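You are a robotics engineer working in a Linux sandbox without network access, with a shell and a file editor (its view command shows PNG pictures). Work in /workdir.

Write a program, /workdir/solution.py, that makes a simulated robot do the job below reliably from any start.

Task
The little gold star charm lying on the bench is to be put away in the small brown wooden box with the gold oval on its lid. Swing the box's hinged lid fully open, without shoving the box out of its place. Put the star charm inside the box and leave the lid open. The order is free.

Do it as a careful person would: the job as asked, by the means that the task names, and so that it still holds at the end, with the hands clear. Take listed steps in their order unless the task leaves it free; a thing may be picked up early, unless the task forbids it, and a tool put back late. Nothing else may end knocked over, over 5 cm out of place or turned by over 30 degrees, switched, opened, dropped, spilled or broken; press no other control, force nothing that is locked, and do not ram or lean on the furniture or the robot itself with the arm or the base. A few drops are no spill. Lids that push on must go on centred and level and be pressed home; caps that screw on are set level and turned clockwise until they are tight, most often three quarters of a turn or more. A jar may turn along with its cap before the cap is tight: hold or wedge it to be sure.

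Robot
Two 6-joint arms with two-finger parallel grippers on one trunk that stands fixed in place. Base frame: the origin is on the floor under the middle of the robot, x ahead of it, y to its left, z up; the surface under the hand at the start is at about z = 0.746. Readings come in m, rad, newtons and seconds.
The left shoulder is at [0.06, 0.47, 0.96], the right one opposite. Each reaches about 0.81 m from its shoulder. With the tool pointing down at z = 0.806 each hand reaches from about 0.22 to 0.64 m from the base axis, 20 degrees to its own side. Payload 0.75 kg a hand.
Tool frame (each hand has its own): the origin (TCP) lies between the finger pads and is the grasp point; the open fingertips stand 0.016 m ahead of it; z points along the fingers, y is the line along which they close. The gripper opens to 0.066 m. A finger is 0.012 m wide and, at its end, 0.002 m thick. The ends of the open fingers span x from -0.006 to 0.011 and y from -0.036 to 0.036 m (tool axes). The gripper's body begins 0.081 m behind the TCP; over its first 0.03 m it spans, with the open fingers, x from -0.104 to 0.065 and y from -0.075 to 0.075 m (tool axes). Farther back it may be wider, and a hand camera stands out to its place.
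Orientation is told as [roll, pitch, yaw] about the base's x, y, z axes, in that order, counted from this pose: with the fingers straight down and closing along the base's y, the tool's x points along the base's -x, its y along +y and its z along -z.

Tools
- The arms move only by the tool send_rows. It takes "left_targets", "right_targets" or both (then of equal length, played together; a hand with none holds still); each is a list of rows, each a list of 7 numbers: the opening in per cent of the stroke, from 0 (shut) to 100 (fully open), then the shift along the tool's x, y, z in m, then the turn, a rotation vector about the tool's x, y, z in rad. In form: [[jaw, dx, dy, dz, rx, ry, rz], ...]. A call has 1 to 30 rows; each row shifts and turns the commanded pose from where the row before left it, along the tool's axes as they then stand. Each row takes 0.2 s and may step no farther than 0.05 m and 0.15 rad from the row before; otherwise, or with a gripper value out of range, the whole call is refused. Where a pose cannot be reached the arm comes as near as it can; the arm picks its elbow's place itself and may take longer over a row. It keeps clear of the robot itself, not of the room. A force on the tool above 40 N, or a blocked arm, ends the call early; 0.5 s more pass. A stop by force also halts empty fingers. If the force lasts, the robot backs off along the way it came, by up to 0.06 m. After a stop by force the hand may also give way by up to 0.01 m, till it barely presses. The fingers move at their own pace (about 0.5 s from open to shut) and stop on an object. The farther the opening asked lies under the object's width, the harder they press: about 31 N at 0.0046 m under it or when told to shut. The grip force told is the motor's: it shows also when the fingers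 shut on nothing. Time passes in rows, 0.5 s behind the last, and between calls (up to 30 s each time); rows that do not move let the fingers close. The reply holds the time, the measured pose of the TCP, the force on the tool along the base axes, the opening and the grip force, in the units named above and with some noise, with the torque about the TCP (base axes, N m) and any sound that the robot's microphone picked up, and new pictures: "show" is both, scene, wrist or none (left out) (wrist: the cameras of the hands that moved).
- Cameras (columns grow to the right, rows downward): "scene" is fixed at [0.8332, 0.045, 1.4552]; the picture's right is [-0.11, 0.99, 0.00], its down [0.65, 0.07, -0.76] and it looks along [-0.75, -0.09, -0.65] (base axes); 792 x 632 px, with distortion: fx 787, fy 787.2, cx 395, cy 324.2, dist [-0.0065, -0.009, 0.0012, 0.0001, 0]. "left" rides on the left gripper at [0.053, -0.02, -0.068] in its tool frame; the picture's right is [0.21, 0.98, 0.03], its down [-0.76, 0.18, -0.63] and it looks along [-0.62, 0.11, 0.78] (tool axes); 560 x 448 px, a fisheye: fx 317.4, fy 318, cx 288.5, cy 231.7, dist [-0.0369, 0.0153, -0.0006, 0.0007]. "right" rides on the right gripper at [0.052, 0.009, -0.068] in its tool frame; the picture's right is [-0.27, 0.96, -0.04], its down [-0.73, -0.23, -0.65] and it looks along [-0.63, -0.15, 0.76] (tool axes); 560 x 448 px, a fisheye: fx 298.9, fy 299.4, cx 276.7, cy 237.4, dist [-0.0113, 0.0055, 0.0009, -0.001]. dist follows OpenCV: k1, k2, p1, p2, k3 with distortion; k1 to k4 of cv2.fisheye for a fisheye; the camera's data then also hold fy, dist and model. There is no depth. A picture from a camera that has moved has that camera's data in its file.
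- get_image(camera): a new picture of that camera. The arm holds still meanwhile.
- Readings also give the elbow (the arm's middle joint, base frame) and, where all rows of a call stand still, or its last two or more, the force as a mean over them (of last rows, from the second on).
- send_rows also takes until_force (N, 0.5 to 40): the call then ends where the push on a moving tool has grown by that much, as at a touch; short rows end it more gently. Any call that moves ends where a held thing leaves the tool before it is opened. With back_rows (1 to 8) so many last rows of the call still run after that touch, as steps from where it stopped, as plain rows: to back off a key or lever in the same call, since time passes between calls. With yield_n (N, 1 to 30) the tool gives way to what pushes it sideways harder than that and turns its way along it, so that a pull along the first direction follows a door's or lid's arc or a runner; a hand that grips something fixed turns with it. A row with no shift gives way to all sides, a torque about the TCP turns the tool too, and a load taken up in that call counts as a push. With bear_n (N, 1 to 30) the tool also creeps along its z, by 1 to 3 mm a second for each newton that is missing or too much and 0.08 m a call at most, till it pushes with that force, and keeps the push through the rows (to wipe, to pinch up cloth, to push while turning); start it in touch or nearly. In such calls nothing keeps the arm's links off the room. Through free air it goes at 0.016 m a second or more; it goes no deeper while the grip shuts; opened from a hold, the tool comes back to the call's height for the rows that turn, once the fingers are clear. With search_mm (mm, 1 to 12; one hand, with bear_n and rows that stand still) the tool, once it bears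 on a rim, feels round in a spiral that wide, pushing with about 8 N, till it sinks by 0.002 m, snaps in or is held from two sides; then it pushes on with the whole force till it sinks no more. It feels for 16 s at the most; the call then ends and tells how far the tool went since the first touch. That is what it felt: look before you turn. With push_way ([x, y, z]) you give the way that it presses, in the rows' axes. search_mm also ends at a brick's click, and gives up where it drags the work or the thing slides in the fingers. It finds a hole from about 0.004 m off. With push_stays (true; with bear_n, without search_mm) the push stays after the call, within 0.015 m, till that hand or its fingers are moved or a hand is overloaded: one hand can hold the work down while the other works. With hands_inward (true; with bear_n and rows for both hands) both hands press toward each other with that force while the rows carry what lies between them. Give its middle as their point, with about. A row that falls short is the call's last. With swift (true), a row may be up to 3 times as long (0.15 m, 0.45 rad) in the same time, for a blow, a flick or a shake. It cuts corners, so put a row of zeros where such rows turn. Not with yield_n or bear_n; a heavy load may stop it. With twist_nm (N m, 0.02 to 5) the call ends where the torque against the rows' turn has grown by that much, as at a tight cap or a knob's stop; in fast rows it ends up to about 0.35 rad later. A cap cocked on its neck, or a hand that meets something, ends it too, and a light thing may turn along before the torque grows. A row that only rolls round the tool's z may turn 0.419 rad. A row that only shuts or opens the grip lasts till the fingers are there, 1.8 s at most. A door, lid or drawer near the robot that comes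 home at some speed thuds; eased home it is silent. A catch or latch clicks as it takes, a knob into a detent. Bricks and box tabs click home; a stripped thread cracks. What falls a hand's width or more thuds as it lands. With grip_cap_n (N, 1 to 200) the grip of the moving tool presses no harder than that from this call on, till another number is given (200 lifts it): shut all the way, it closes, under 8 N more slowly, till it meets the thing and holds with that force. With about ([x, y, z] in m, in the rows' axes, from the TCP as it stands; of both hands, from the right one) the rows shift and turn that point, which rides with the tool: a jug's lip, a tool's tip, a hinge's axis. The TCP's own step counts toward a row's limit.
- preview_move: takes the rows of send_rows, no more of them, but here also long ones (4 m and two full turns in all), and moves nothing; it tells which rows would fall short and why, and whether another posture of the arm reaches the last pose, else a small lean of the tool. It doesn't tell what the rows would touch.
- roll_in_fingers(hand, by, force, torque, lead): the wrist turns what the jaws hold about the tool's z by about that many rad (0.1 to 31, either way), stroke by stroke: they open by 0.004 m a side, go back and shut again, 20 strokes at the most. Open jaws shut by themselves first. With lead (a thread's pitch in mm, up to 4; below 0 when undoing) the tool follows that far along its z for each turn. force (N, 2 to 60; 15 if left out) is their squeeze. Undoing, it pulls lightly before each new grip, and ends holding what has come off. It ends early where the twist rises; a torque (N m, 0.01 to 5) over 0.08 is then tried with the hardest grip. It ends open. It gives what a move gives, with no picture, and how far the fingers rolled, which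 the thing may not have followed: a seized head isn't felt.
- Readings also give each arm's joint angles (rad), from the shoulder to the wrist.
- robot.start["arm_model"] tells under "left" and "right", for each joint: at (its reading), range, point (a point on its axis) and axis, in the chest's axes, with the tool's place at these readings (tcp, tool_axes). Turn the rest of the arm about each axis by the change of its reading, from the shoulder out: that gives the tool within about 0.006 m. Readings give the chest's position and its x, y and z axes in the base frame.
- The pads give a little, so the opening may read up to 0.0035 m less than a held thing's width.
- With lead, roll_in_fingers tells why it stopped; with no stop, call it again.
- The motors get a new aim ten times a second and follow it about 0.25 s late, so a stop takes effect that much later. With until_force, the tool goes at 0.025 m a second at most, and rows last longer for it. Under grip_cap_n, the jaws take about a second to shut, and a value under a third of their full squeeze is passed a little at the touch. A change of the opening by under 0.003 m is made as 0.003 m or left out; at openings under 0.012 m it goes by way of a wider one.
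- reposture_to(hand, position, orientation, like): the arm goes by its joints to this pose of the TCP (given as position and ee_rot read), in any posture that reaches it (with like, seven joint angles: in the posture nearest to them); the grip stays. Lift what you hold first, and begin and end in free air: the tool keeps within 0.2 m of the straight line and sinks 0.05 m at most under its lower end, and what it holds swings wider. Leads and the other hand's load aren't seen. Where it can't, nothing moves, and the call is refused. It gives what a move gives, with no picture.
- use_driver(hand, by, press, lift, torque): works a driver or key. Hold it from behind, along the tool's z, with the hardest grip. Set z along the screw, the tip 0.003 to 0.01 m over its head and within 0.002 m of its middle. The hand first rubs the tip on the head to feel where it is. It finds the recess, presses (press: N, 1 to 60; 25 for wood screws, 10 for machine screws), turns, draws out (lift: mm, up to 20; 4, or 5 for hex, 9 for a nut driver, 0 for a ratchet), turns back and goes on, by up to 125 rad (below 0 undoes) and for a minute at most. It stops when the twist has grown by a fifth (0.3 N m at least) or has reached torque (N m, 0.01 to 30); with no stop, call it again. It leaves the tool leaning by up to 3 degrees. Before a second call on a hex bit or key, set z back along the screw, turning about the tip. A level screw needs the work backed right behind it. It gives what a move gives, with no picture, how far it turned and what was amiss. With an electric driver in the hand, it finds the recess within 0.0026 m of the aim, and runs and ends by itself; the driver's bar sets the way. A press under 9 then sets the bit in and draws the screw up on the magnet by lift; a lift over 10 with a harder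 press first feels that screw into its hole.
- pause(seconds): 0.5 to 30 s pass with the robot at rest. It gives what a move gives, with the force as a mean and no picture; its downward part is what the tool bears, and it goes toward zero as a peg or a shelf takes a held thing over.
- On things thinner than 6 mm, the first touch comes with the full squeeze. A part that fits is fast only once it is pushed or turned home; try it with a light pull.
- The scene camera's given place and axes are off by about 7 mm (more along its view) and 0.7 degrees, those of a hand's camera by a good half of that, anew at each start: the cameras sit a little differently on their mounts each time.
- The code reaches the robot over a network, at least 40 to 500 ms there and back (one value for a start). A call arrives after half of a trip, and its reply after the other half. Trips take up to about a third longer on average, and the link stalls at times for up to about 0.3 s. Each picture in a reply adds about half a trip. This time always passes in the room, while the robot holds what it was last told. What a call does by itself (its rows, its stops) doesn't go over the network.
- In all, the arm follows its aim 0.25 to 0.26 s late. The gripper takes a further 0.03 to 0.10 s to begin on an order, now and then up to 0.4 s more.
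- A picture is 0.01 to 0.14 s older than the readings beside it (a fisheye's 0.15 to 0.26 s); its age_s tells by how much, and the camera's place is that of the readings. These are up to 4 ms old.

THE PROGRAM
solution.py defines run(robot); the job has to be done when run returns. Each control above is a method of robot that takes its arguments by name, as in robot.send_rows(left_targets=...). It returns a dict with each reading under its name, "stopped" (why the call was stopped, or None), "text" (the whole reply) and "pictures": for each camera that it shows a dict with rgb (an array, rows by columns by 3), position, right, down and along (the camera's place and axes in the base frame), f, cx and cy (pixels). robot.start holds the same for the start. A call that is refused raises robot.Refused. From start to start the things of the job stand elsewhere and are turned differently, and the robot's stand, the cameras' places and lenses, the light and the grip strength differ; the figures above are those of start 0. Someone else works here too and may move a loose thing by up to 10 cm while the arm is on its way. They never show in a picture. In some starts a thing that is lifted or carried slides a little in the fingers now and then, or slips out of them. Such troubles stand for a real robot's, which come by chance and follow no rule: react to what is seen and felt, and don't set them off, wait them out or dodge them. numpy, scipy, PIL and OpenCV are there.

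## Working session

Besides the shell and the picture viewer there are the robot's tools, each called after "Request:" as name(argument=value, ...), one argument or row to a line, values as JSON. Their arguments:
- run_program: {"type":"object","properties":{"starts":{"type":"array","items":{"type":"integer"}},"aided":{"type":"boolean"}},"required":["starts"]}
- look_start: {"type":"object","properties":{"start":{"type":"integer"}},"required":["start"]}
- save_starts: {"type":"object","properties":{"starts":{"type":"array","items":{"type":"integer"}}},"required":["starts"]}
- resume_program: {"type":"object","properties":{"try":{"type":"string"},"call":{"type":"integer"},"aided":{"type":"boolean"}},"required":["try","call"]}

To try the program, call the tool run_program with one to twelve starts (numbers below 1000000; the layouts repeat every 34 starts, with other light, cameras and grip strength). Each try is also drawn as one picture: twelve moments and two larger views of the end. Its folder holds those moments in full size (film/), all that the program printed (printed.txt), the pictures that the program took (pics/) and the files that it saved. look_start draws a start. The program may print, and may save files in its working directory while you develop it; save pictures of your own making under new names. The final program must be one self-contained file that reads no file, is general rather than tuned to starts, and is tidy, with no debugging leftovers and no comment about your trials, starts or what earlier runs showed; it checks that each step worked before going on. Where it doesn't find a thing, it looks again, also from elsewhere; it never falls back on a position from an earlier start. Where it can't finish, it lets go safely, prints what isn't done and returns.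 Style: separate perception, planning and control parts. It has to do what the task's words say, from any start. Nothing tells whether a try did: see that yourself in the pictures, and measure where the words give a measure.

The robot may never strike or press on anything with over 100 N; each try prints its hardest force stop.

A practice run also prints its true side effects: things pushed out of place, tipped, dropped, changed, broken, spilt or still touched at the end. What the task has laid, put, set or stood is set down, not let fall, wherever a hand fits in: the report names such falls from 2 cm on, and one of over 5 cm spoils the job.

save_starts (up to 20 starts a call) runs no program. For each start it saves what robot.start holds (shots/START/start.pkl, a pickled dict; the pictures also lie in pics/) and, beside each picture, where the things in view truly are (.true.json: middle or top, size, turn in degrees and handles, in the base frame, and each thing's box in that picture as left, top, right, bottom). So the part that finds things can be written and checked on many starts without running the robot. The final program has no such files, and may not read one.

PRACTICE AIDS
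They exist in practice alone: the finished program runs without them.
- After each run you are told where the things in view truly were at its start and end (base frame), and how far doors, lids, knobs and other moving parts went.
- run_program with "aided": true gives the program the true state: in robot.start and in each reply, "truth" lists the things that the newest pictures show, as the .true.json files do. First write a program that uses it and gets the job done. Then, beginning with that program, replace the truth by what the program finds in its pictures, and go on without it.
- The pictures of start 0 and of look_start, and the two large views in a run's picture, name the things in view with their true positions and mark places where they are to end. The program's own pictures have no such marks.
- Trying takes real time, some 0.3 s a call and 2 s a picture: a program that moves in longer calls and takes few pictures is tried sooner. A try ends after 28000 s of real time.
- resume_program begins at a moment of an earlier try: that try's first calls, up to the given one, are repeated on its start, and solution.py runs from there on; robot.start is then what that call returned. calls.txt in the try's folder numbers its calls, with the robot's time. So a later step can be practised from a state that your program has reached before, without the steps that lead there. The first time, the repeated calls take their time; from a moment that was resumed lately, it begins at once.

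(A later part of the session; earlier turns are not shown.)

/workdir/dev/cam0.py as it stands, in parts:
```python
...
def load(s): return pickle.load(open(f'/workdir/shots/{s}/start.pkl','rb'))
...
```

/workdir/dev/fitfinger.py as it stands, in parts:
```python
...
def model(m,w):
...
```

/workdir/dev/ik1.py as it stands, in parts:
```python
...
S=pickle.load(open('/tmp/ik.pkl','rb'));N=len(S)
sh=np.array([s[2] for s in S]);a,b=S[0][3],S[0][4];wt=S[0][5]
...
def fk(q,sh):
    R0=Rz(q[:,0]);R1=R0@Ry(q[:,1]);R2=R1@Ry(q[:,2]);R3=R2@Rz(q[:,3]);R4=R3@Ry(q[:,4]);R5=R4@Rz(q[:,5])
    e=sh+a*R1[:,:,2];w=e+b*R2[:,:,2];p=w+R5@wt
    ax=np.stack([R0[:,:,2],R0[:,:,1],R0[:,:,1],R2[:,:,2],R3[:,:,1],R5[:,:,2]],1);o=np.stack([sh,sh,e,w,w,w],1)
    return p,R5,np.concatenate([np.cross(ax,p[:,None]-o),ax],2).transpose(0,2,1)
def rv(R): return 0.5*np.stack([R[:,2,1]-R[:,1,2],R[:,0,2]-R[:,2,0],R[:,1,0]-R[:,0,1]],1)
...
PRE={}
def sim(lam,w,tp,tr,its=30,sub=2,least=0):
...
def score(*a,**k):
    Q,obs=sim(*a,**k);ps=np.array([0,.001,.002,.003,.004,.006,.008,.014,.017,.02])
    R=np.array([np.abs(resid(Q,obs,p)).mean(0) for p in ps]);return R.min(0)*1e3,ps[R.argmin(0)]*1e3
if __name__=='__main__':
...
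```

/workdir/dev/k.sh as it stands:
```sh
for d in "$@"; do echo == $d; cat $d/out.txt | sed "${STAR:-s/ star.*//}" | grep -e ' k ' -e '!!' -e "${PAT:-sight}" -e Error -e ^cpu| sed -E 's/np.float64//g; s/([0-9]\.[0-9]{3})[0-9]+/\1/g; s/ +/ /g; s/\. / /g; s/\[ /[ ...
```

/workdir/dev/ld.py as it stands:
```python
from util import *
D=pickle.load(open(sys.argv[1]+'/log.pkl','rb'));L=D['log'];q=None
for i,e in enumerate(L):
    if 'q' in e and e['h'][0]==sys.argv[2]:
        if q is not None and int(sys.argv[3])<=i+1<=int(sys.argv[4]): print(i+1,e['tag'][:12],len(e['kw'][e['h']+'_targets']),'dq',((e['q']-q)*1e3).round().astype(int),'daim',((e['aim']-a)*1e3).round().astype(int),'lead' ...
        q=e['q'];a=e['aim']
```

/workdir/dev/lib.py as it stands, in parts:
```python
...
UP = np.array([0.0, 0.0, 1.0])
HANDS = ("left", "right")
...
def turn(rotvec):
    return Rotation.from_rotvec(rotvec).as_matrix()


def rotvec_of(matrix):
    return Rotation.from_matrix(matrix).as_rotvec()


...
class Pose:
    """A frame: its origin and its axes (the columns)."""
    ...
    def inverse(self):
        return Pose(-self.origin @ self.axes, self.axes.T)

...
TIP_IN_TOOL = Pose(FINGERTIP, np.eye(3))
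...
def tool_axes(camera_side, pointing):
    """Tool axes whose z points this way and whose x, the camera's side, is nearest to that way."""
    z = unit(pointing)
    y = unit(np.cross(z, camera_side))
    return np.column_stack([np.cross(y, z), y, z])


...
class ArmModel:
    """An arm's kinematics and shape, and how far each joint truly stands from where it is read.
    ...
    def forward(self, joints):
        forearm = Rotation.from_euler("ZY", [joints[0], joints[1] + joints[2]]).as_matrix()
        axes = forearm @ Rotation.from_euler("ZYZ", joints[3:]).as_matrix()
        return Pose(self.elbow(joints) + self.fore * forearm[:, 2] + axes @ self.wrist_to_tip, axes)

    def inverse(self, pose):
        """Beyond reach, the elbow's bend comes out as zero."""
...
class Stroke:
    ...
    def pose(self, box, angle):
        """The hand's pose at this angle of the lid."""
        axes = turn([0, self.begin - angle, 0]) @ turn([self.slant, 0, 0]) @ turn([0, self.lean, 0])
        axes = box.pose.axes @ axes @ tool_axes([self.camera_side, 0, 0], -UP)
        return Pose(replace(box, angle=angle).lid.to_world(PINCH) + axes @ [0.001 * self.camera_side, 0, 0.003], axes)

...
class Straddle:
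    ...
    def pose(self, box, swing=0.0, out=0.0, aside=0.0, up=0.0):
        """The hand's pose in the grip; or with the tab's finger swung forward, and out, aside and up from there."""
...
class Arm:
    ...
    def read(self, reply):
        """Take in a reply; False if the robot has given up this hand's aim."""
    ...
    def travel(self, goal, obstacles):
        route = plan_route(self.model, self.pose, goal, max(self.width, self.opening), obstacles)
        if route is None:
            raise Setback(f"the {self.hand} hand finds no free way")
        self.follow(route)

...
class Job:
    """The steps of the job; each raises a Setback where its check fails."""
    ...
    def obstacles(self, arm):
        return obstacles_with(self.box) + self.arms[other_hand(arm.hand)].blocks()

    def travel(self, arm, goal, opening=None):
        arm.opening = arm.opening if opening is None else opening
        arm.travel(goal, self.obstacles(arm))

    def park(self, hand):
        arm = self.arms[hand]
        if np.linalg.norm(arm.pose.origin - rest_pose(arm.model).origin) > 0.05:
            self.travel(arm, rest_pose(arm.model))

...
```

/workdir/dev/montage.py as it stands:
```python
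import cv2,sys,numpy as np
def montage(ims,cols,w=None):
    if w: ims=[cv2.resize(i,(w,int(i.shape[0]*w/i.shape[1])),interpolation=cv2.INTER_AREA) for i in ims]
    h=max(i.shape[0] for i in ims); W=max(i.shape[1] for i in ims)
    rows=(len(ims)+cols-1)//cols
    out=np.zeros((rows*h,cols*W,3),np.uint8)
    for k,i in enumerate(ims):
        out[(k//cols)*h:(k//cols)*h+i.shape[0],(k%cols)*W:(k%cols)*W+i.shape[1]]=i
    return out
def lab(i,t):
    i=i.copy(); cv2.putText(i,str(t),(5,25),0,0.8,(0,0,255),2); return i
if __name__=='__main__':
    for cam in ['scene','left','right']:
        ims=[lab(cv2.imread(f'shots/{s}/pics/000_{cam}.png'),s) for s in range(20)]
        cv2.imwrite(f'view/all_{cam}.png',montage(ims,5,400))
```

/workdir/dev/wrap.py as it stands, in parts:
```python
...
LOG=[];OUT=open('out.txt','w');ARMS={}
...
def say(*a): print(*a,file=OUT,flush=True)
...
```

```bash
cd /workdir && sed -i 's/np.abs(resid(Q,obs,p)).mean(0)/np.minimum(np.abs(resid(Q,obs,p)),0.03).mean(0)/' dev/ik1.py && cat > dev/ik2.py <<'EOF'
from ik1 import *
print('exact',*score(1e-4,1,1e-5,1e-5))
Q,obs=sim(1e-4,1,1e-5,1e-5);TP,TR,_=PRE[2]
np.set_printoptions(precision=1)
for name,h in (('025_start3','left'),('027_start0','right')):
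  print(name)
  for n,t,q in obs:
    if S[n][:2]==(name,h):
        p,R,J=fk(q[None],sh[n:n+1]);e=rv(R.transpose(0,2,1)@TR[n:n+1,t])[0]
        print(t,'last step',((Q[t,n]-Q[t-4,n])*1e3).round().astype(int),'lead',((Q[t,n]-q)*1e3).round().astype(int),'rot err',(e*1e3).round().astype(int))
EOF
python dev/ik2.py | sed -E 's/ +/ /g'; python - <<'EOF'
import pickle
D=pickle.load(open('/workdir/runs/026_start0/log.pkl','rb'))
for e in D['log']:
    if 'left_position' in e['r']: print(e['call'],e['r']['clock'],e['r']['left_position'],e['r']['left_ee_rot'],e['r']['left_joint angles'])
EOF
```

```text
exact [2.87 3.98 4.48 5.3 3.95 4.42] [ 1. 17. 6. 2. 4. 0.]
025_start3
33 last step [ 35 -7 22 0 -16 35] lead [ -9 -17 -2 11 1 -7] rot err [ -9 -19 2]
73 last step [-46 20 -4 0 -15 -46] lead [ -4 13 -10 0 -1 0] rot err [-1 1 4]
115 last step [ 44 -19 4 0 14 45] lead [ -5 -18 0 10 8 -7] rot err [-9 -9 -1]
175 last step [-20 11 10 -8 -26 -56] lead [ -2 9 15 -7 -12 1] rot err [-12 0 -6]
185 last step [ 0 14 14 -11 -28 14] lead [ 1 9 14 -9 -7 14] rot err [-14 0 2]
189 last step [ 5 8 0 -7 -7 14] lead [ 6 9 14 -11 -6 15] rot err [-15 0 -3]
209 last step [-17 2 -19 22 0 -23] lead [-4 12 -4 -4 -5 2] rot err [-3 1 2]
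027_start0
43 last step [-47 -26 34 0 -8 -47] lead [ 15 -20 2 -21 0 15] rot err [ 19 -19 0]
93 last step [ 49 34 -30 -5 -21 51] lead [ 4 4 2 1 -15 6] rot err [-10 0 2]
143 last step [-49 -34 30 6 21 -51] lead [ 7 -17 -3 -14 14 11] rot err [14 -7 4]
175 last step [ 36 37 -10 0 -26 36] lead [ 4 12 -9 -12 -2 7] rot err [ 9 -6 -2]
199 last step [ 0 12 8 0 -20 0] lead [ -3 8 11 -13 -9 5] rot err [14 3 -1]
235 last step [-31 -40 4 0 36 -32] lead [ 10 -17 -5 -18 15 8] rot err [18 -9 -1]
send_rows 6.2 [0.3711, 0.4406, 1.0576] [-0.014, -0.002, 0.005] [0.086, -0.157, 0.0, 1.754, 0.014, 1.541, 0.089]
send_rows 11.2 [0.3711, 0.4405, 1.0576] [-0.014, -0.002, 0.005] [0.086, -0.157, 0.0, 1.754, 0.014, 1.541, 0.089]
send_rows 16.1 [0.2903, 0.1306, 0.9381] [0.011, 0.0, -0.005] [0.977, 0.239, 0.0, 1.67, -0.007, 1.241, 0.972]
pause 22.2 [0.2903, 0.1305, 0.9381] [0.011, 0.0, -0.005] [0.977, 0.239, 0.0, 1.67, -0.007, 1.241, 0.974]
pause 43.0 [0.2904, 0.1305, 0.9382] [0.011, 0.0, -0.005] [0.977, 0.239, 0.0, 1.67, -0.007, 1.241, 0.974]
send_rows 48.0 [0.3707, 0.4378, 1.0601] [-0.023, -0.007, 0.002] [0.089, -0.161, 0.0, 1.751, 0.021, 1.545, 0.089]
send_rows 53.0 [0.2937, 0.1324, 0.9391] [0.016, -0.009, -0.009] [0.974, 0.237, 0.0, 1.669, -0.017, 1.243, 0.97]
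```

```bash
cd /workdir && cat > dev/e15.py <<'EOF'

def run(robot):
    J=Job(robot)
    a=J.arms['left']
    for h in HANDS: J.park(h)
    a.travel(Pose(np.array([0.42,0.02,0.9]),tool_axes([-1,1,0],-UP)),J.obstacles(a))
    q0=a.joints;p0=a.pose@TIP_IN_TOOL.inverse()
    def go(rows,t):
        r=robot.send_rows(left_targets=[[100,*x] for x in rows]);a.read(r);d=p0.inverse()@a.pose@TIP_IN_TOOL.inverse()
        say(' k',t,((a.joints-q0)*1e3).round().astype(int),d.origin*1e3,(rotvec_of(d.axes)*1e3).round().astype(int))
    Z=[0]*6
    go([Z]*5,'zero');go([Z]*15,'zero')
    for ax in (5,4,3):
        for sg,n in ((1,6),(-1,9)):
            for i in range(n):
                s=[0]*6;s[ax]=sg*0.007;go([s,Z],f'ax{ax} {sg}')
        go([Z]*15,'zero')
    for i in range(3): go([[0,0,0,0,0,.03],[0,0,0,0,0,-.03]]*4+[Z],'wig')
    t=a.model.forward(q0)@TIP_IN_TOOL.inverse();e=Rotation.from_matrix(t.axes@np.diag([-1.,1,-1])).as_euler('xyz')
    r=robot.reposture_to(hand='left',position=t.origin.tolist(),orientation=e.tolist(),like=LOG[2]['r']['left_joint angles']);say(' k',r['clock'],LOG[-2]['r']['clock'],r['text'][:200]);go([Z],'rep')
EOF
cat dev/lib.py dev/e15.py dev/wrap.py > solution.py
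```

```text
(no output)
```

Request:
run_program(
  starts=[1],
  aided=true,
)

```text
start 1: the program ran to its end; ended at 88 s after 58 calls; force stops 0; side effects: none; picture: runs/028_start1/film.png
truly, at the start (base frame, m): music box lid middle [0.329, 0.004, 0.822], turned to -0.0 degrees (shut 0.0, open 100.0); star charm middle [0.398, -0.161, 0.757], turned 63.0 degrees; music box middle [0.329, 0.004, 0.785], turned 98.0 degrees; music box crank middle [0.388, 0.03, 0.784], turned to 0.5 degrees (shut 0.0, open 360.0); nail drill bit middle [0.364, 0.264, 0.766], turned to 0.0 degrees (shut 0.0, open 360.0); ring middle [0.463, 0.177, 0.761], turned -68.0 degrees; bangle middle [0.5, 0.131, 0.763], turned -68.0 degrees; ring dish middle [0.494, 0.147, 0.76], turned -68.0 degrees; ring middle [0.497, 0.191, 0.762], turned -68.0 degrees; felt cleaning pad middle [0.505, 0.252, 0.768]; nail drill switch middle [0.384, 0.354, 0.784], slid to 0.0 (shut 0.0, open 0.008); make-up brush middle [0.51, 0.031, 0.764], turned 4.0 degrees; nail drill middle [0.383, 0.35, 0.767], turned -102.0 degrees; make-up brush middle [0.513, 0.002, 0.764], turned 4.0 degrees; nail polish cap middle [0.523, 0.341, 0.809], turned -64.0 degrees; brush washer key middle [0.477, -0.147, 0.782], slid to -0.0 (shut 0.0, open 0.002)
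truly, at the end (base frame, m): music box lid middle [0.329, 0.004, 0.822], turned to -0.0 degrees (shut 0.0, open 100.0); star charm middle [0.398, -0.161, 0.757], turned 63.0 degrees; music box middle [0.329, 0.004, 0.785], turned 98.0 degrees; music box crank middle [0.388, 0.03, 0.784], turned to 0.5 degrees (shut 0.0, open 360.0); make-up brush middle [0.51, 0.031, 0.764], turned 4.0 degrees; make-up brush middle [0.513, 0.002, 0.764], turned 4.0 degrees; bangle middle [0.5, 0.131, 0.763], turned -68.0 degrees; make-up brush middle [0.52, -0.041, 0.764], turned 8.0 degrees; ring dish middle [0.494, 0.147, 0.76], turned -68.0 degrees; ring middle [0.463, 0.177, 0.761], turned -68.0 degrees; brush washer key middle [0.477, -0.147, 0.782], slid to -0.0 (shut 0.0, open 0.002); brush washer mat middle [0.543, -0.128, 0.788], turned to -0.0 degrees (shut 0.0, open 360.0); brush washer middle [0.529, -0.132, 0.793], turned -74.0 degrees; ring middle [0.497, 0.191, 0.762], turned -68.0 degrees; ultrasonic cleaner key middle [0.627, 0.015, 0.788], slid to -0.0 (shut 0.0, open 0.002); bag sealer arm middle [0.4, -0.53, 0.821], turned to -0.0 degrees (shut 0.0, open 18.0)
truly, parts that move: music box lid turns from 0 (shut) to 100 (open) degrees: -0 at the start, -0 to -0 on the way, -0 at the end; music box crank turns from 0 (shut) to 360 (open) degrees: 0.5 at the start, 0.5 to 0.5 on the way, 0.5 at the end; nail drill bit turns from 0 (shut) to 360 (open) degrees: 0 at the start, 0 to 0 on the way, 0 at the end; nail drill switch slides from 0 (shut) to 8 (open) mm: 0 at the start, 0 to 0 on the way, 0 at the end; brush washer key slides from 0 (shut) to 2 (open) mm: -0 at the start, -0 to -0 on the way, -0 at the end; bag sealer arm turns from 0 (shut) to 18 (open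) degrees: -0 at the start, -0 to -0 on the way, -0 at the end; brush washer mat turns from 0 (shut) to 360 (open) degrees: -0 at the start, -0 to -0 on the way, -0 at the end; ultrasonic cleaner key slides from 0 (shut) to 2 (open) mm: -0 at the start, -0 to -0 on the way, -0 at the end
```

```bash
cd /workdir && d=$(ls -d runs/* | tail -1); bash dev/k.sh $d; python dev/ld.py $d l 0 3
```

```text
== runs/028_start1
 k zero [0 1 -2 0 1 0] [-0.1 -0.1 -0] [0 0 0]
 k zero [0 1 -2 0 1 0] [-0.1 -0.1 -0] [0 0 0]
 k ax5 1 [0 -2 3 0 -3 4] [-0.1 -0.1 -0] [0 -1 4]
 k ax5 1 [-2 0 0 0 -1 4] [-0.1 -1.2 -0] [0 -1 6]
 k ax5 1 [-2 3 15 1 -9 9] [.8 -1.1 6] [-2 8 11]
 k ax5 1 [-2 2 17 1 -11 23] [.8 -1 6] [-2 8 25]
 k ax5 1 [-2 3 15 -4 -9 31] [1 -1.8 6.4] [3 10 34]
 k ax5 1 [-2 3 15 -3 -9 36] [1 -1.7 6.4] [2 10 38]
 k ax5 -1 [-2 3 15 -3 -9 36] [1 -1.7 6.4] [2 10 38]
 k ax5 -1 [-2 2 17 -3 -10 31] [1.1 -1.6 6.4] [2 10 33]
 k ax5 -1 [-2 3 17 -3 -9 16] [1.1 -1.7 6.4] [2 10 19]
 k ax5 -1 [-2 2 18 -3 -10 9] [1.2 -2 6.4] [2 10 12]
 k ax5 -1 [-3 2 6 -2 -6 10] [.2 -2.1 3.1] [2 3 13]
 k ax5 -1 [-3 5 -6 -2 4 -3] [.4 -2.1 .8] [2 3 0]
 k ax5 -1 [-3 10 3 -2 0 -11] [1 -2.1 6.5] [0 12 -8]
 k ax5 -1 [-3 8 7 -2 -3 -17] [1.2 -2.1 6.6] [0 12 -14]
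 k ax5 -1 [-3 5 -7 -3 5 -26] [.4 -2.3 .9] [2 3 -22]
 k zero [-3 5 -7 -3 5 -26] [.4 -2.3 .9] [2 3 -22]
 k ax4 1 [-3 5 16 -2 -7 -25] [1.5 -2 7.4] [0 13 -22]
 k ax4 1 [-3 18 -31 -2 26 -26] [1.4 -2.3 1.4] [0 13 -22]
 k ax4 1 [-2 67 -130 -1 85 -26] [.7 -1.3 .9] [-2 22 -24]
 k ax4 1 [-1 75 -144 -6 93 -24] [.8 -1.8 1] [2 24 -22]
 k ax4 1 [-3 84 -164 -8 107 -26] [1.3 -3 .4] [4 27 -22]
 k ax4 1 [-3 84 -164 -8 107 -26] [1.3 -3 .4] [4 27 -22]
 k ax4 -1 [-2 81 -155 -7 104 -25] [1.9 -2.3 1.6] [2 31 -22]
 k ax4 -1 [-4 70 -55 -6 47 -26] [4.9 -3 24.2] [-2 62 -21]
 k ax4 -1 [-3 52 -19 -2 17 -25] [3.5 -1.9 24.6] [-5 50 -21]
 k ax4 -1 [-3 35 10 -4 1 -25] [4.2 -2.2 23.5] [-2 47 -22]
 k ax4 -1 [-3 20 43 -1 -23 -25] [4 -1.7 24.4] [-4 40 -22]
 k ax4 -1 [-3 8 65 -1 -39 -27] [3.8 -1.9 23.8] [-4 33 -23]
 k ax4 -1 [-4 -16 112 -1 -75 -25] [3.6 -2 23.8] [-2 20 -21]
 k ax4 -1 [-4 -28 136 3 -92 -26] [3.9 -1.4 24] [-5 15 -22]
 k ax4 -1 [-4 -30 138 1 -96 -24] [3.4 -1.6 24.1] [-3 12 -20]
 k zero [-4 -32 143 1 -98 -24] [3.7 -1.6 24] [-3 12 -20]
 k ax3 1 [-4 -36 146 1 -100 -24] [3.8 -1.5 22.8] [-3 10 -20]
 k ax3 1 [-4 -45 163 -6 -112 -24] [4.2 -2.9 22.8] [5 7 -20]
 k ax3 1 [1 -47 165 -17 -113 -22] [4.2 -2.7 22] [16 7 -21]
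 k ax3 1 [4 -49 169 -25 -116 -19] [3.9 -2.1 21.7] [24 6 -22]
 k ax3 1 [5 -48 166 -27 -115 -18] [3.9 -2.1 21.7] [26 7 -22]
 k ax3 1 [9 -49 164 -38 -112 -17] [3.9 -1.9 20.5] [37 8 -24]
 k ax3 -1 [9 -46 158 -34 -108 -17] [3.8 -1.5 20.5] [33 9 -24]
 k ax3 -1 [9 -46 158 -34 -108 -17] [3.8 -1.5 20.5] [33 9 -24]
 k ax3 -1 [6 -49 164 -24 -113 -19] [3.7 -0.7 20.9] [23 6 -24]
 k ax3 -1 [2 -48 163 -11 -111 -21] [3.8 -0.8 20.9] [10 5 -22]
 k ax3 -1 [1 -47 160 -8 -110 -22] [3.7 -0.7 20.9] [7 5 -22]
 k ax3 -1 [-1 -51 178 -3 -119 -22] [5 -0.6 23.4] [2 8 -20]
 k ax3 -1 [-6 -50 159 10 -104 -25] [4.4 -0.8 18.3] [-11 3 -19]
 k ax3 -1 [-6 -49 157 13 -103 -24] [4.3 -0.4 18.3] [-14 3 -18]
 k ax3 -1 [-9 -51 160 23 -105 -26] [4.4 -0.3 18.3] [-24 1 -17]
 k zero [-9 -51 160 23 -104 -26] [4.4 -0.3 18.2] [-24 1 -17]
 k wig [-11 -52 154 23 -100 -25] [4.1 -1.2 15.7] [-23 -2 -15]
 k wig [-11 -52 153 23 -99 -28] [4.2 -1.4 15.4] [-23 -2 -17]
 k wig [-11 -53 154 22 -100 -30] [4.3 -1.7 15.4] [-22 -2 -19]
 k 87.4 86.4 clock: 87.4
 k rep [-2 2 23 2 -11 -2] [1.7 -0.8 8.3] [-4 14 0]
cpu 1.8
3 travel 25 dq [ -825  1151 -1314    24   167   -37] daim [ -819  1152 -1271     6   146   -32] lead [ -4.1 -18.5  51.6  -2.5 -28.5  -3.1]
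```

```bash
cd /workdir && cat > dev/bd.py <<'EOF'
from util import *
np.set_printoptions(precision=1)
for run in sys.argv[1:]:
    D=pickle.load(open(f'runs/{run}/log.pkl','rb'));L=D['log']
    for i,e in enumerate(L[:-1]):
        if 'bear_down' in e['tag'] or 'bear_down' in L[i+1]['tag']:
            h=e['h'];k=ArmModel(D['start'],h,np.array([.05,0,-.068]));r=e['r'];q=e['q'];T=lambda q:k.forward(q)@TIP_IN_TOOL.inverse();t0=T(q)
            J=np.array([np.r_[T(q+s).origin-t0.origin,rotvec_of(T(q+s).axes@t0.axes.T)]/1e-5 for s in 1e-5*np.eye(6)])
            A=turn(q[0]*UP)
            print(i+1,'lead',((e['aim']-q)*1e3).round().astype(int),'dx',((T(e['aim']).origin-t0.origin)@A*1e3).round(),'F',(r[h+'_force']@A).round(),'p',t0.origin@A*1e3)
    print(run,q,'J/N',(-J[:,2]).round(2).tolist())
EOF
python dev/bd.py 025_start3 025_start1 027_start14 022_start2| sed -E 's/ +/ /g'
python - <<'EOF'
p='/workdir/dev/e15.py';s=open(p).read()
s=s[:s.index("    go([Z]*5")]+'''    for i in range(8): go([[0,0,0,0,0,.007],[0,0,0,0,0,-.007],Z],'net0')
    for i in range(8): go([[0,0,0,0,0,1e-5],Z],'tiny')
    for i in range(8): go([[0,0,0,0,0,1e-3],Z],'1mrad')
    t=a.model.forward(q0)@TIP_IN_TOOL.inverse()
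    for i in range(8):
        e=Rotation.from_matrix(t.axes@turn([0,0,0.01*i])@np.diag([-1.,1,-1])).as_euler('xyz')
        r=robot.reposture_to(hand='left',position=t.origin.tolist(),orientation=e.tolist());go([Z],'rep')
'''
open(p,'w').write(s)
EOF
cat dev/lib.py dev/e15.py dev/wrap.py > solution.py
```

```text
31 lead [ 5 18 -5 0 -5 5] dx [ 0. 3. -9.] F [-17. -1. 8.] p [ 202.5 -190.2 847.7]
32 lead [ 4 37 7 1 -2 -2] dx [ -7. 2. -25.] F [-19. -2. 14.] p [ 202.7 -190.2 847.4]
33 lead [ 5 51 17 -7 -2 1] dx [-12. 2. -37.] F [-10. -2. 21.] p [ 203.4 -190. 847.2]
34 lead [ 4 56 20 -5 -1 -7] dx [-14. 2. -41.] F [-15. -2. 22.] p [ 203.3 -190.1 847.1]
35 lead [ 4 60 21 -6 2 -7] dx [-15. 2. -45.] F [-2. -2. 27.] p [ 203.3 -190.2 847. ]
025_start3 [1.2 0.9 1.2 0.5 0.5 0.1] J/N [-0.0, 0.62, 0.38, -0.04, 0.09, -0.0]
35 lead [ -3 13 10 -5 -12 6] dx [-3. -2. -9.] F [-3. 2. 9.] p [ 57.6 -292.8 840.5]
36 lead [-4 29 14 9 -7 0] dx [ -8. -0. -18.] F [-2. 3. 16.] p [ 57.4 -292.9 840.1]
37 lead [-3 40 15 14 -3 2] dx [-11. 1. -23.] F [ 7. 3. 25.] p [ 57.5 -293. 840. ]
025_start1 [ 1.2 0.7 1.5 -0.4 0.9 -1.6] J/N [-0.0, 0.47, 0.27, 0.04, 0.01, -0.0]
35 lead [ 1 18 15 -3 -9 0] dx [ -6. -0. -14.] F [ 6. -1. 12.] p [ 266.7 -355.7 832.9]
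36 lead [ 1 36 18 -6 0 -1] dx [-11. -0. -26.] F [ 8. -1. 19.] p [ 266.8 -355.8 832.7]
37 lead [ 2 44 21 -12 2 1] dx [-14. -0. -31.] F [ 6. 0. 19.] p [ 267.1 -355.6 832.7]
38 lead [ 1 53 23 -11 6 1] dx [-17. -0. -36.] F [ 1. -0. 24.] p [ 266.9 -355.8 832.6]
027_start14 [0.8 0.8 1.3 0.2 0.6 0.6] J/N [-0.0, 0.55, 0.33, -0.02, 0.07, 0.0]
37 lead [ -3 18 10 3 -11 1] dx [ -4. -0. -12.] F [ 2. 1. 10.] p [201.7 278.2 839.1]
38 lead [-4 34 14 16 -9 -1] dx [ -9. 1. -22.] F [-1. 2. 16.] p [201.9 278.4 838.7]
39 lead [-4 44 18 23 -9 -2] dx [-13. 2. -28.] F [ 7. 2. 19.] p [202. 278.5 838.6]
40 lead [-4 50 20 28 -9 -3] dx [-15. 2. -31.] F [ 7. 2. 21.] p [202.1 278.6 838.3]
41 lead [-5 56 20 34 -6 -8] dx [-16. 3. -34.] F [ 6. 1. 25.] p [202.2 278.6 838.3]
022_start2 [-0.7 0.8 1.5 -0.7 0.9 2. ] J/N [0.0, 0.48, 0.27, 0.09, -0.02, 0.0]
```

Request:
run_program(
  starts=[1],
  aided=true,
)

```text
start 1: the program ran to its end; ended at 56 s after 43 calls; force stops 0; side effects: none; picture: runs/029_start1/film.png
truly, at the start (base frame, m): music box lid middle [0.329, 0.004, 0.822], turned to -0.0 degrees (shut 0.0, open 100.0); star charm middle [0.398, -0.161, 0.757], turned 63.0 degrees; music box middle [0.329, 0.004, 0.785], turned 98.0 degrees; music box crank middle [0.388, 0.03, 0.784], turned to 0.5 degrees (shut 0.0, open 360.0); nail drill bit middle [0.364, 0.264, 0.766], turned to 0.0 degrees (shut 0.0, open 360.0); ring middle [0.463, 0.177, 0.761], turned -68.0 degrees; bangle middle [0.5, 0.131, 0.763], turned -68.0 degrees; ring dish middle [0.494, 0.147, 0.76], turned -68.0 degrees; ring middle [0.497, 0.191, 0.762], turned -68.0 degrees; felt cleaning pad middle [0.505, 0.252, 0.768]; nail drill switch middle [0.384, 0.354, 0.784], slid to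 0.0 (shut 0.0, open 0.008); make-up brush middle [0.51, 0.031, 0.764], turned 4.0 degrees; nail drill middle [0.383, 0.35, 0.767], turned -102.0 degrees; make-up brush middle [0.513, 0.002, 0.764], turned 4.0 degrees; nail polish cap middle [0.523, 0.341, 0.809], turned -64.0 degrees; brush washer key middle [0.477, -0.147, 0.782], slid to -0.0 (shut 0.0, open 0.002)
truly, at the end (base frame, m): music box lid middle [0.329, 0.004, 0.822], turned to -0.0 degrees (shut 0.0, open 100.0); star charm middle [0.398, -0.161, 0.757], turned 63.0 degrees; music box middle [0.329, 0.004, 0.785], turned 98.0 degrees; music box crank middle [0.388, 0.03, 0.784], turned to 0.5 degrees (shut 0.0, open 360.0); make-up brush middle [0.51, 0.031, 0.764], turned 4.0 degrees; make-up brush middle [0.513, 0.002, 0.764], turned 4.0 degrees; bangle middle [0.5, 0.131, 0.763], turned -68.0 degrees; make-up brush middle [0.52, -0.041, 0.764], turned 8.0 degrees; ring dish middle [0.494, 0.147, 0.76], turned -68.0 degrees; ring middle [0.463, 0.177, 0.761], turned -68.0 degrees; brush washer key middle [0.477, -0.147, 0.782], slid to -0.0 (shut 0.0, open 0.002); brush washer mat middle [0.543, -0.128, 0.788], turned to -0.0 degrees (shut 0.0, open 360.0); brush washer middle [0.529, -0.132, 0.793], turned -74.0 degrees; ring middle [0.497, 0.191, 0.762], turned -68.0 degrees; ultrasonic cleaner key middle [0.627, 0.015, 0.788], slid to -0.0 (shut 0.0, open 0.002); bag sealer arm middle [0.4, -0.53, 0.821], turned to -0.0 degrees (shut 0.0, open 18.0)
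truly, parts that move: music box lid turns from 0 (shut) to 100 (open) degrees: -0 at the start, -0 to -0 on the way, -0 at the end; music box crank turns from 0 (shut) to 360 (open) degrees: 0.5 at the start, 0.5 to 0.5 on the way, 0.5 at the end; nail drill bit turns from 0 (shut) to 360 (open) degrees: 0 at the start, 0 to 0 on the way, 0 at the end; nail drill switch slides from 0 (shut) to 8 (open) mm: 0 at the start, 0 to 0 on the way, 0 at the end; brush washer key slides from 0 (shut) to 2 (open) mm: -0 at the start, -0 to -0 on the way, -0 at the end; bag sealer arm turns from 0 (shut) to 18 (open) degrees: -0 at the start, -0 to -0 on the way, -0 at the end; brush washer mat turns from 0 (shut) to 360 (open) degrees: -0 at the start, -0 to -0 on the way, -0 at the end; ultrasonic cleaner key slides from 0 (shut) to 2 (open) mm: -0 at the start, -0 to -0 on the way, -0 at the end
```

```bash
cd /workdir && d=$(ls -d runs/* | tail -1); bash dev/k.sh $d
```

```text
== runs/029_start1
 k net0 [-1 3 -4 -2 -3 0] [-1 -1 .4] [2 -4 1]
 k net0 [-1 4 12 -1 -11 0] [-0.1 -0.8 6.1] [0 5 1]
 k net0 [-1 4 12 -1 -11 0] [-0.1 -0.8 6.1] [0 5 1]
 k net0 [-3 7 10 -1 -12 0] [-0.3 -1.9 7.1] [0 5 3]
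 k net0 [-3 7 10 -1 -12 0] [-0.3 -1.9 7.1] [0 5 3]
 k net0 [-3 9 32 0 -22 0] [1.5 -1.8 14.9] [-2 19 3]
 k net0 [-3 9 32 0 -22 0] [1.5 -1.8 14.9] [-2 19 3]
 k net0 [-3 4 21 -1 -17 0] [.3 -2.1 8.3] [0 7 3]
 k tiny [-3 4 21 -1 -17 0] [.3 -2.1 8.3] [0 7 3]
 k tiny [-3 4 21 -1 -17 0] [.3 -2.1 8.3] [0 7 3]
 k tiny [-3 4 21 -1 -17 0] [.3 -2.1 8.3] [0 7 3]
 k tiny [-3 4 21 -1 -17 0] [.3 -2.1 8.3] [0 7 3]
 k tiny [-3 4 21 -1 -17 0] [.3 -2.1 8.3] [0 7 3]
 k tiny [-3 4 21 -1 -17 0] [.3 -2.1 8.3] [0 7 3]
 k tiny [-3 4 21 -1 -17 0] [.3 -2.1 8.3] [0 7 3]
 k tiny [-3 4 21 -1 -17 0] [.3 -2.1 8.3] [0 7 3]
 k 1mrad [-3 4 21 -1 -17 0] [.3 -2.1 8.3] [0 7 3]
 k 1mrad [-3 4 21 -1 -17 0] [.3 -2.1 8.3] [0 7 3]
 k 1mrad [-3 8 18 1 -15 0] [.3 -1.7 9.9] [-2 10 3]
 k 1mrad [-3 8 18 1 -16 0] [.3 -1.7 10] [-2 10 3]
 k 1mrad [-3 8 18 1 -16 0] [.3 -1.7 10] [-2 10 3]
 k 1mrad [-3 8 18 1 -16 0] [.3 -1.7 10] [-2 10 3]
 k 1mrad [-3 9 15 0 -15 3] [.2 -1.7 10] [-1 10 6]
 k 1mrad [-3 9 15 0 -15 3] [.2 -1.7 10] [-1 10 6]
 k rep [-3 15 -5 1 8 1] [1.5 -1.3 7.1] [-3 17 4]
 k rep [-2 13 -1 -1 3 9] [1.1 -1.3 7.4] [-1 15 11]
 k rep [-3 15 20 0 -9 16] [2.3 -1.3 14.3] [-3 25 19]
 k rep [-3 18 8 1 -2 23] [1.9 -1.1 12.8] [-4 24 25]
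 k rep [-3 15 15 1 -6 32] [2.1 -1.1 13.4] [-4 24 34]
 k rep [-1 11 24 1 -11 47] [2.3 -0.1 13.5] [-3 24 48]
 k rep [-1 12 19 1 -10 53] [1.9 -0.3 12.9] [-3 22 54]
 k rep [0 16 19 0 -10 67] [2.1 .1 15.1] [-2 26 67]
cpu 1.8
```

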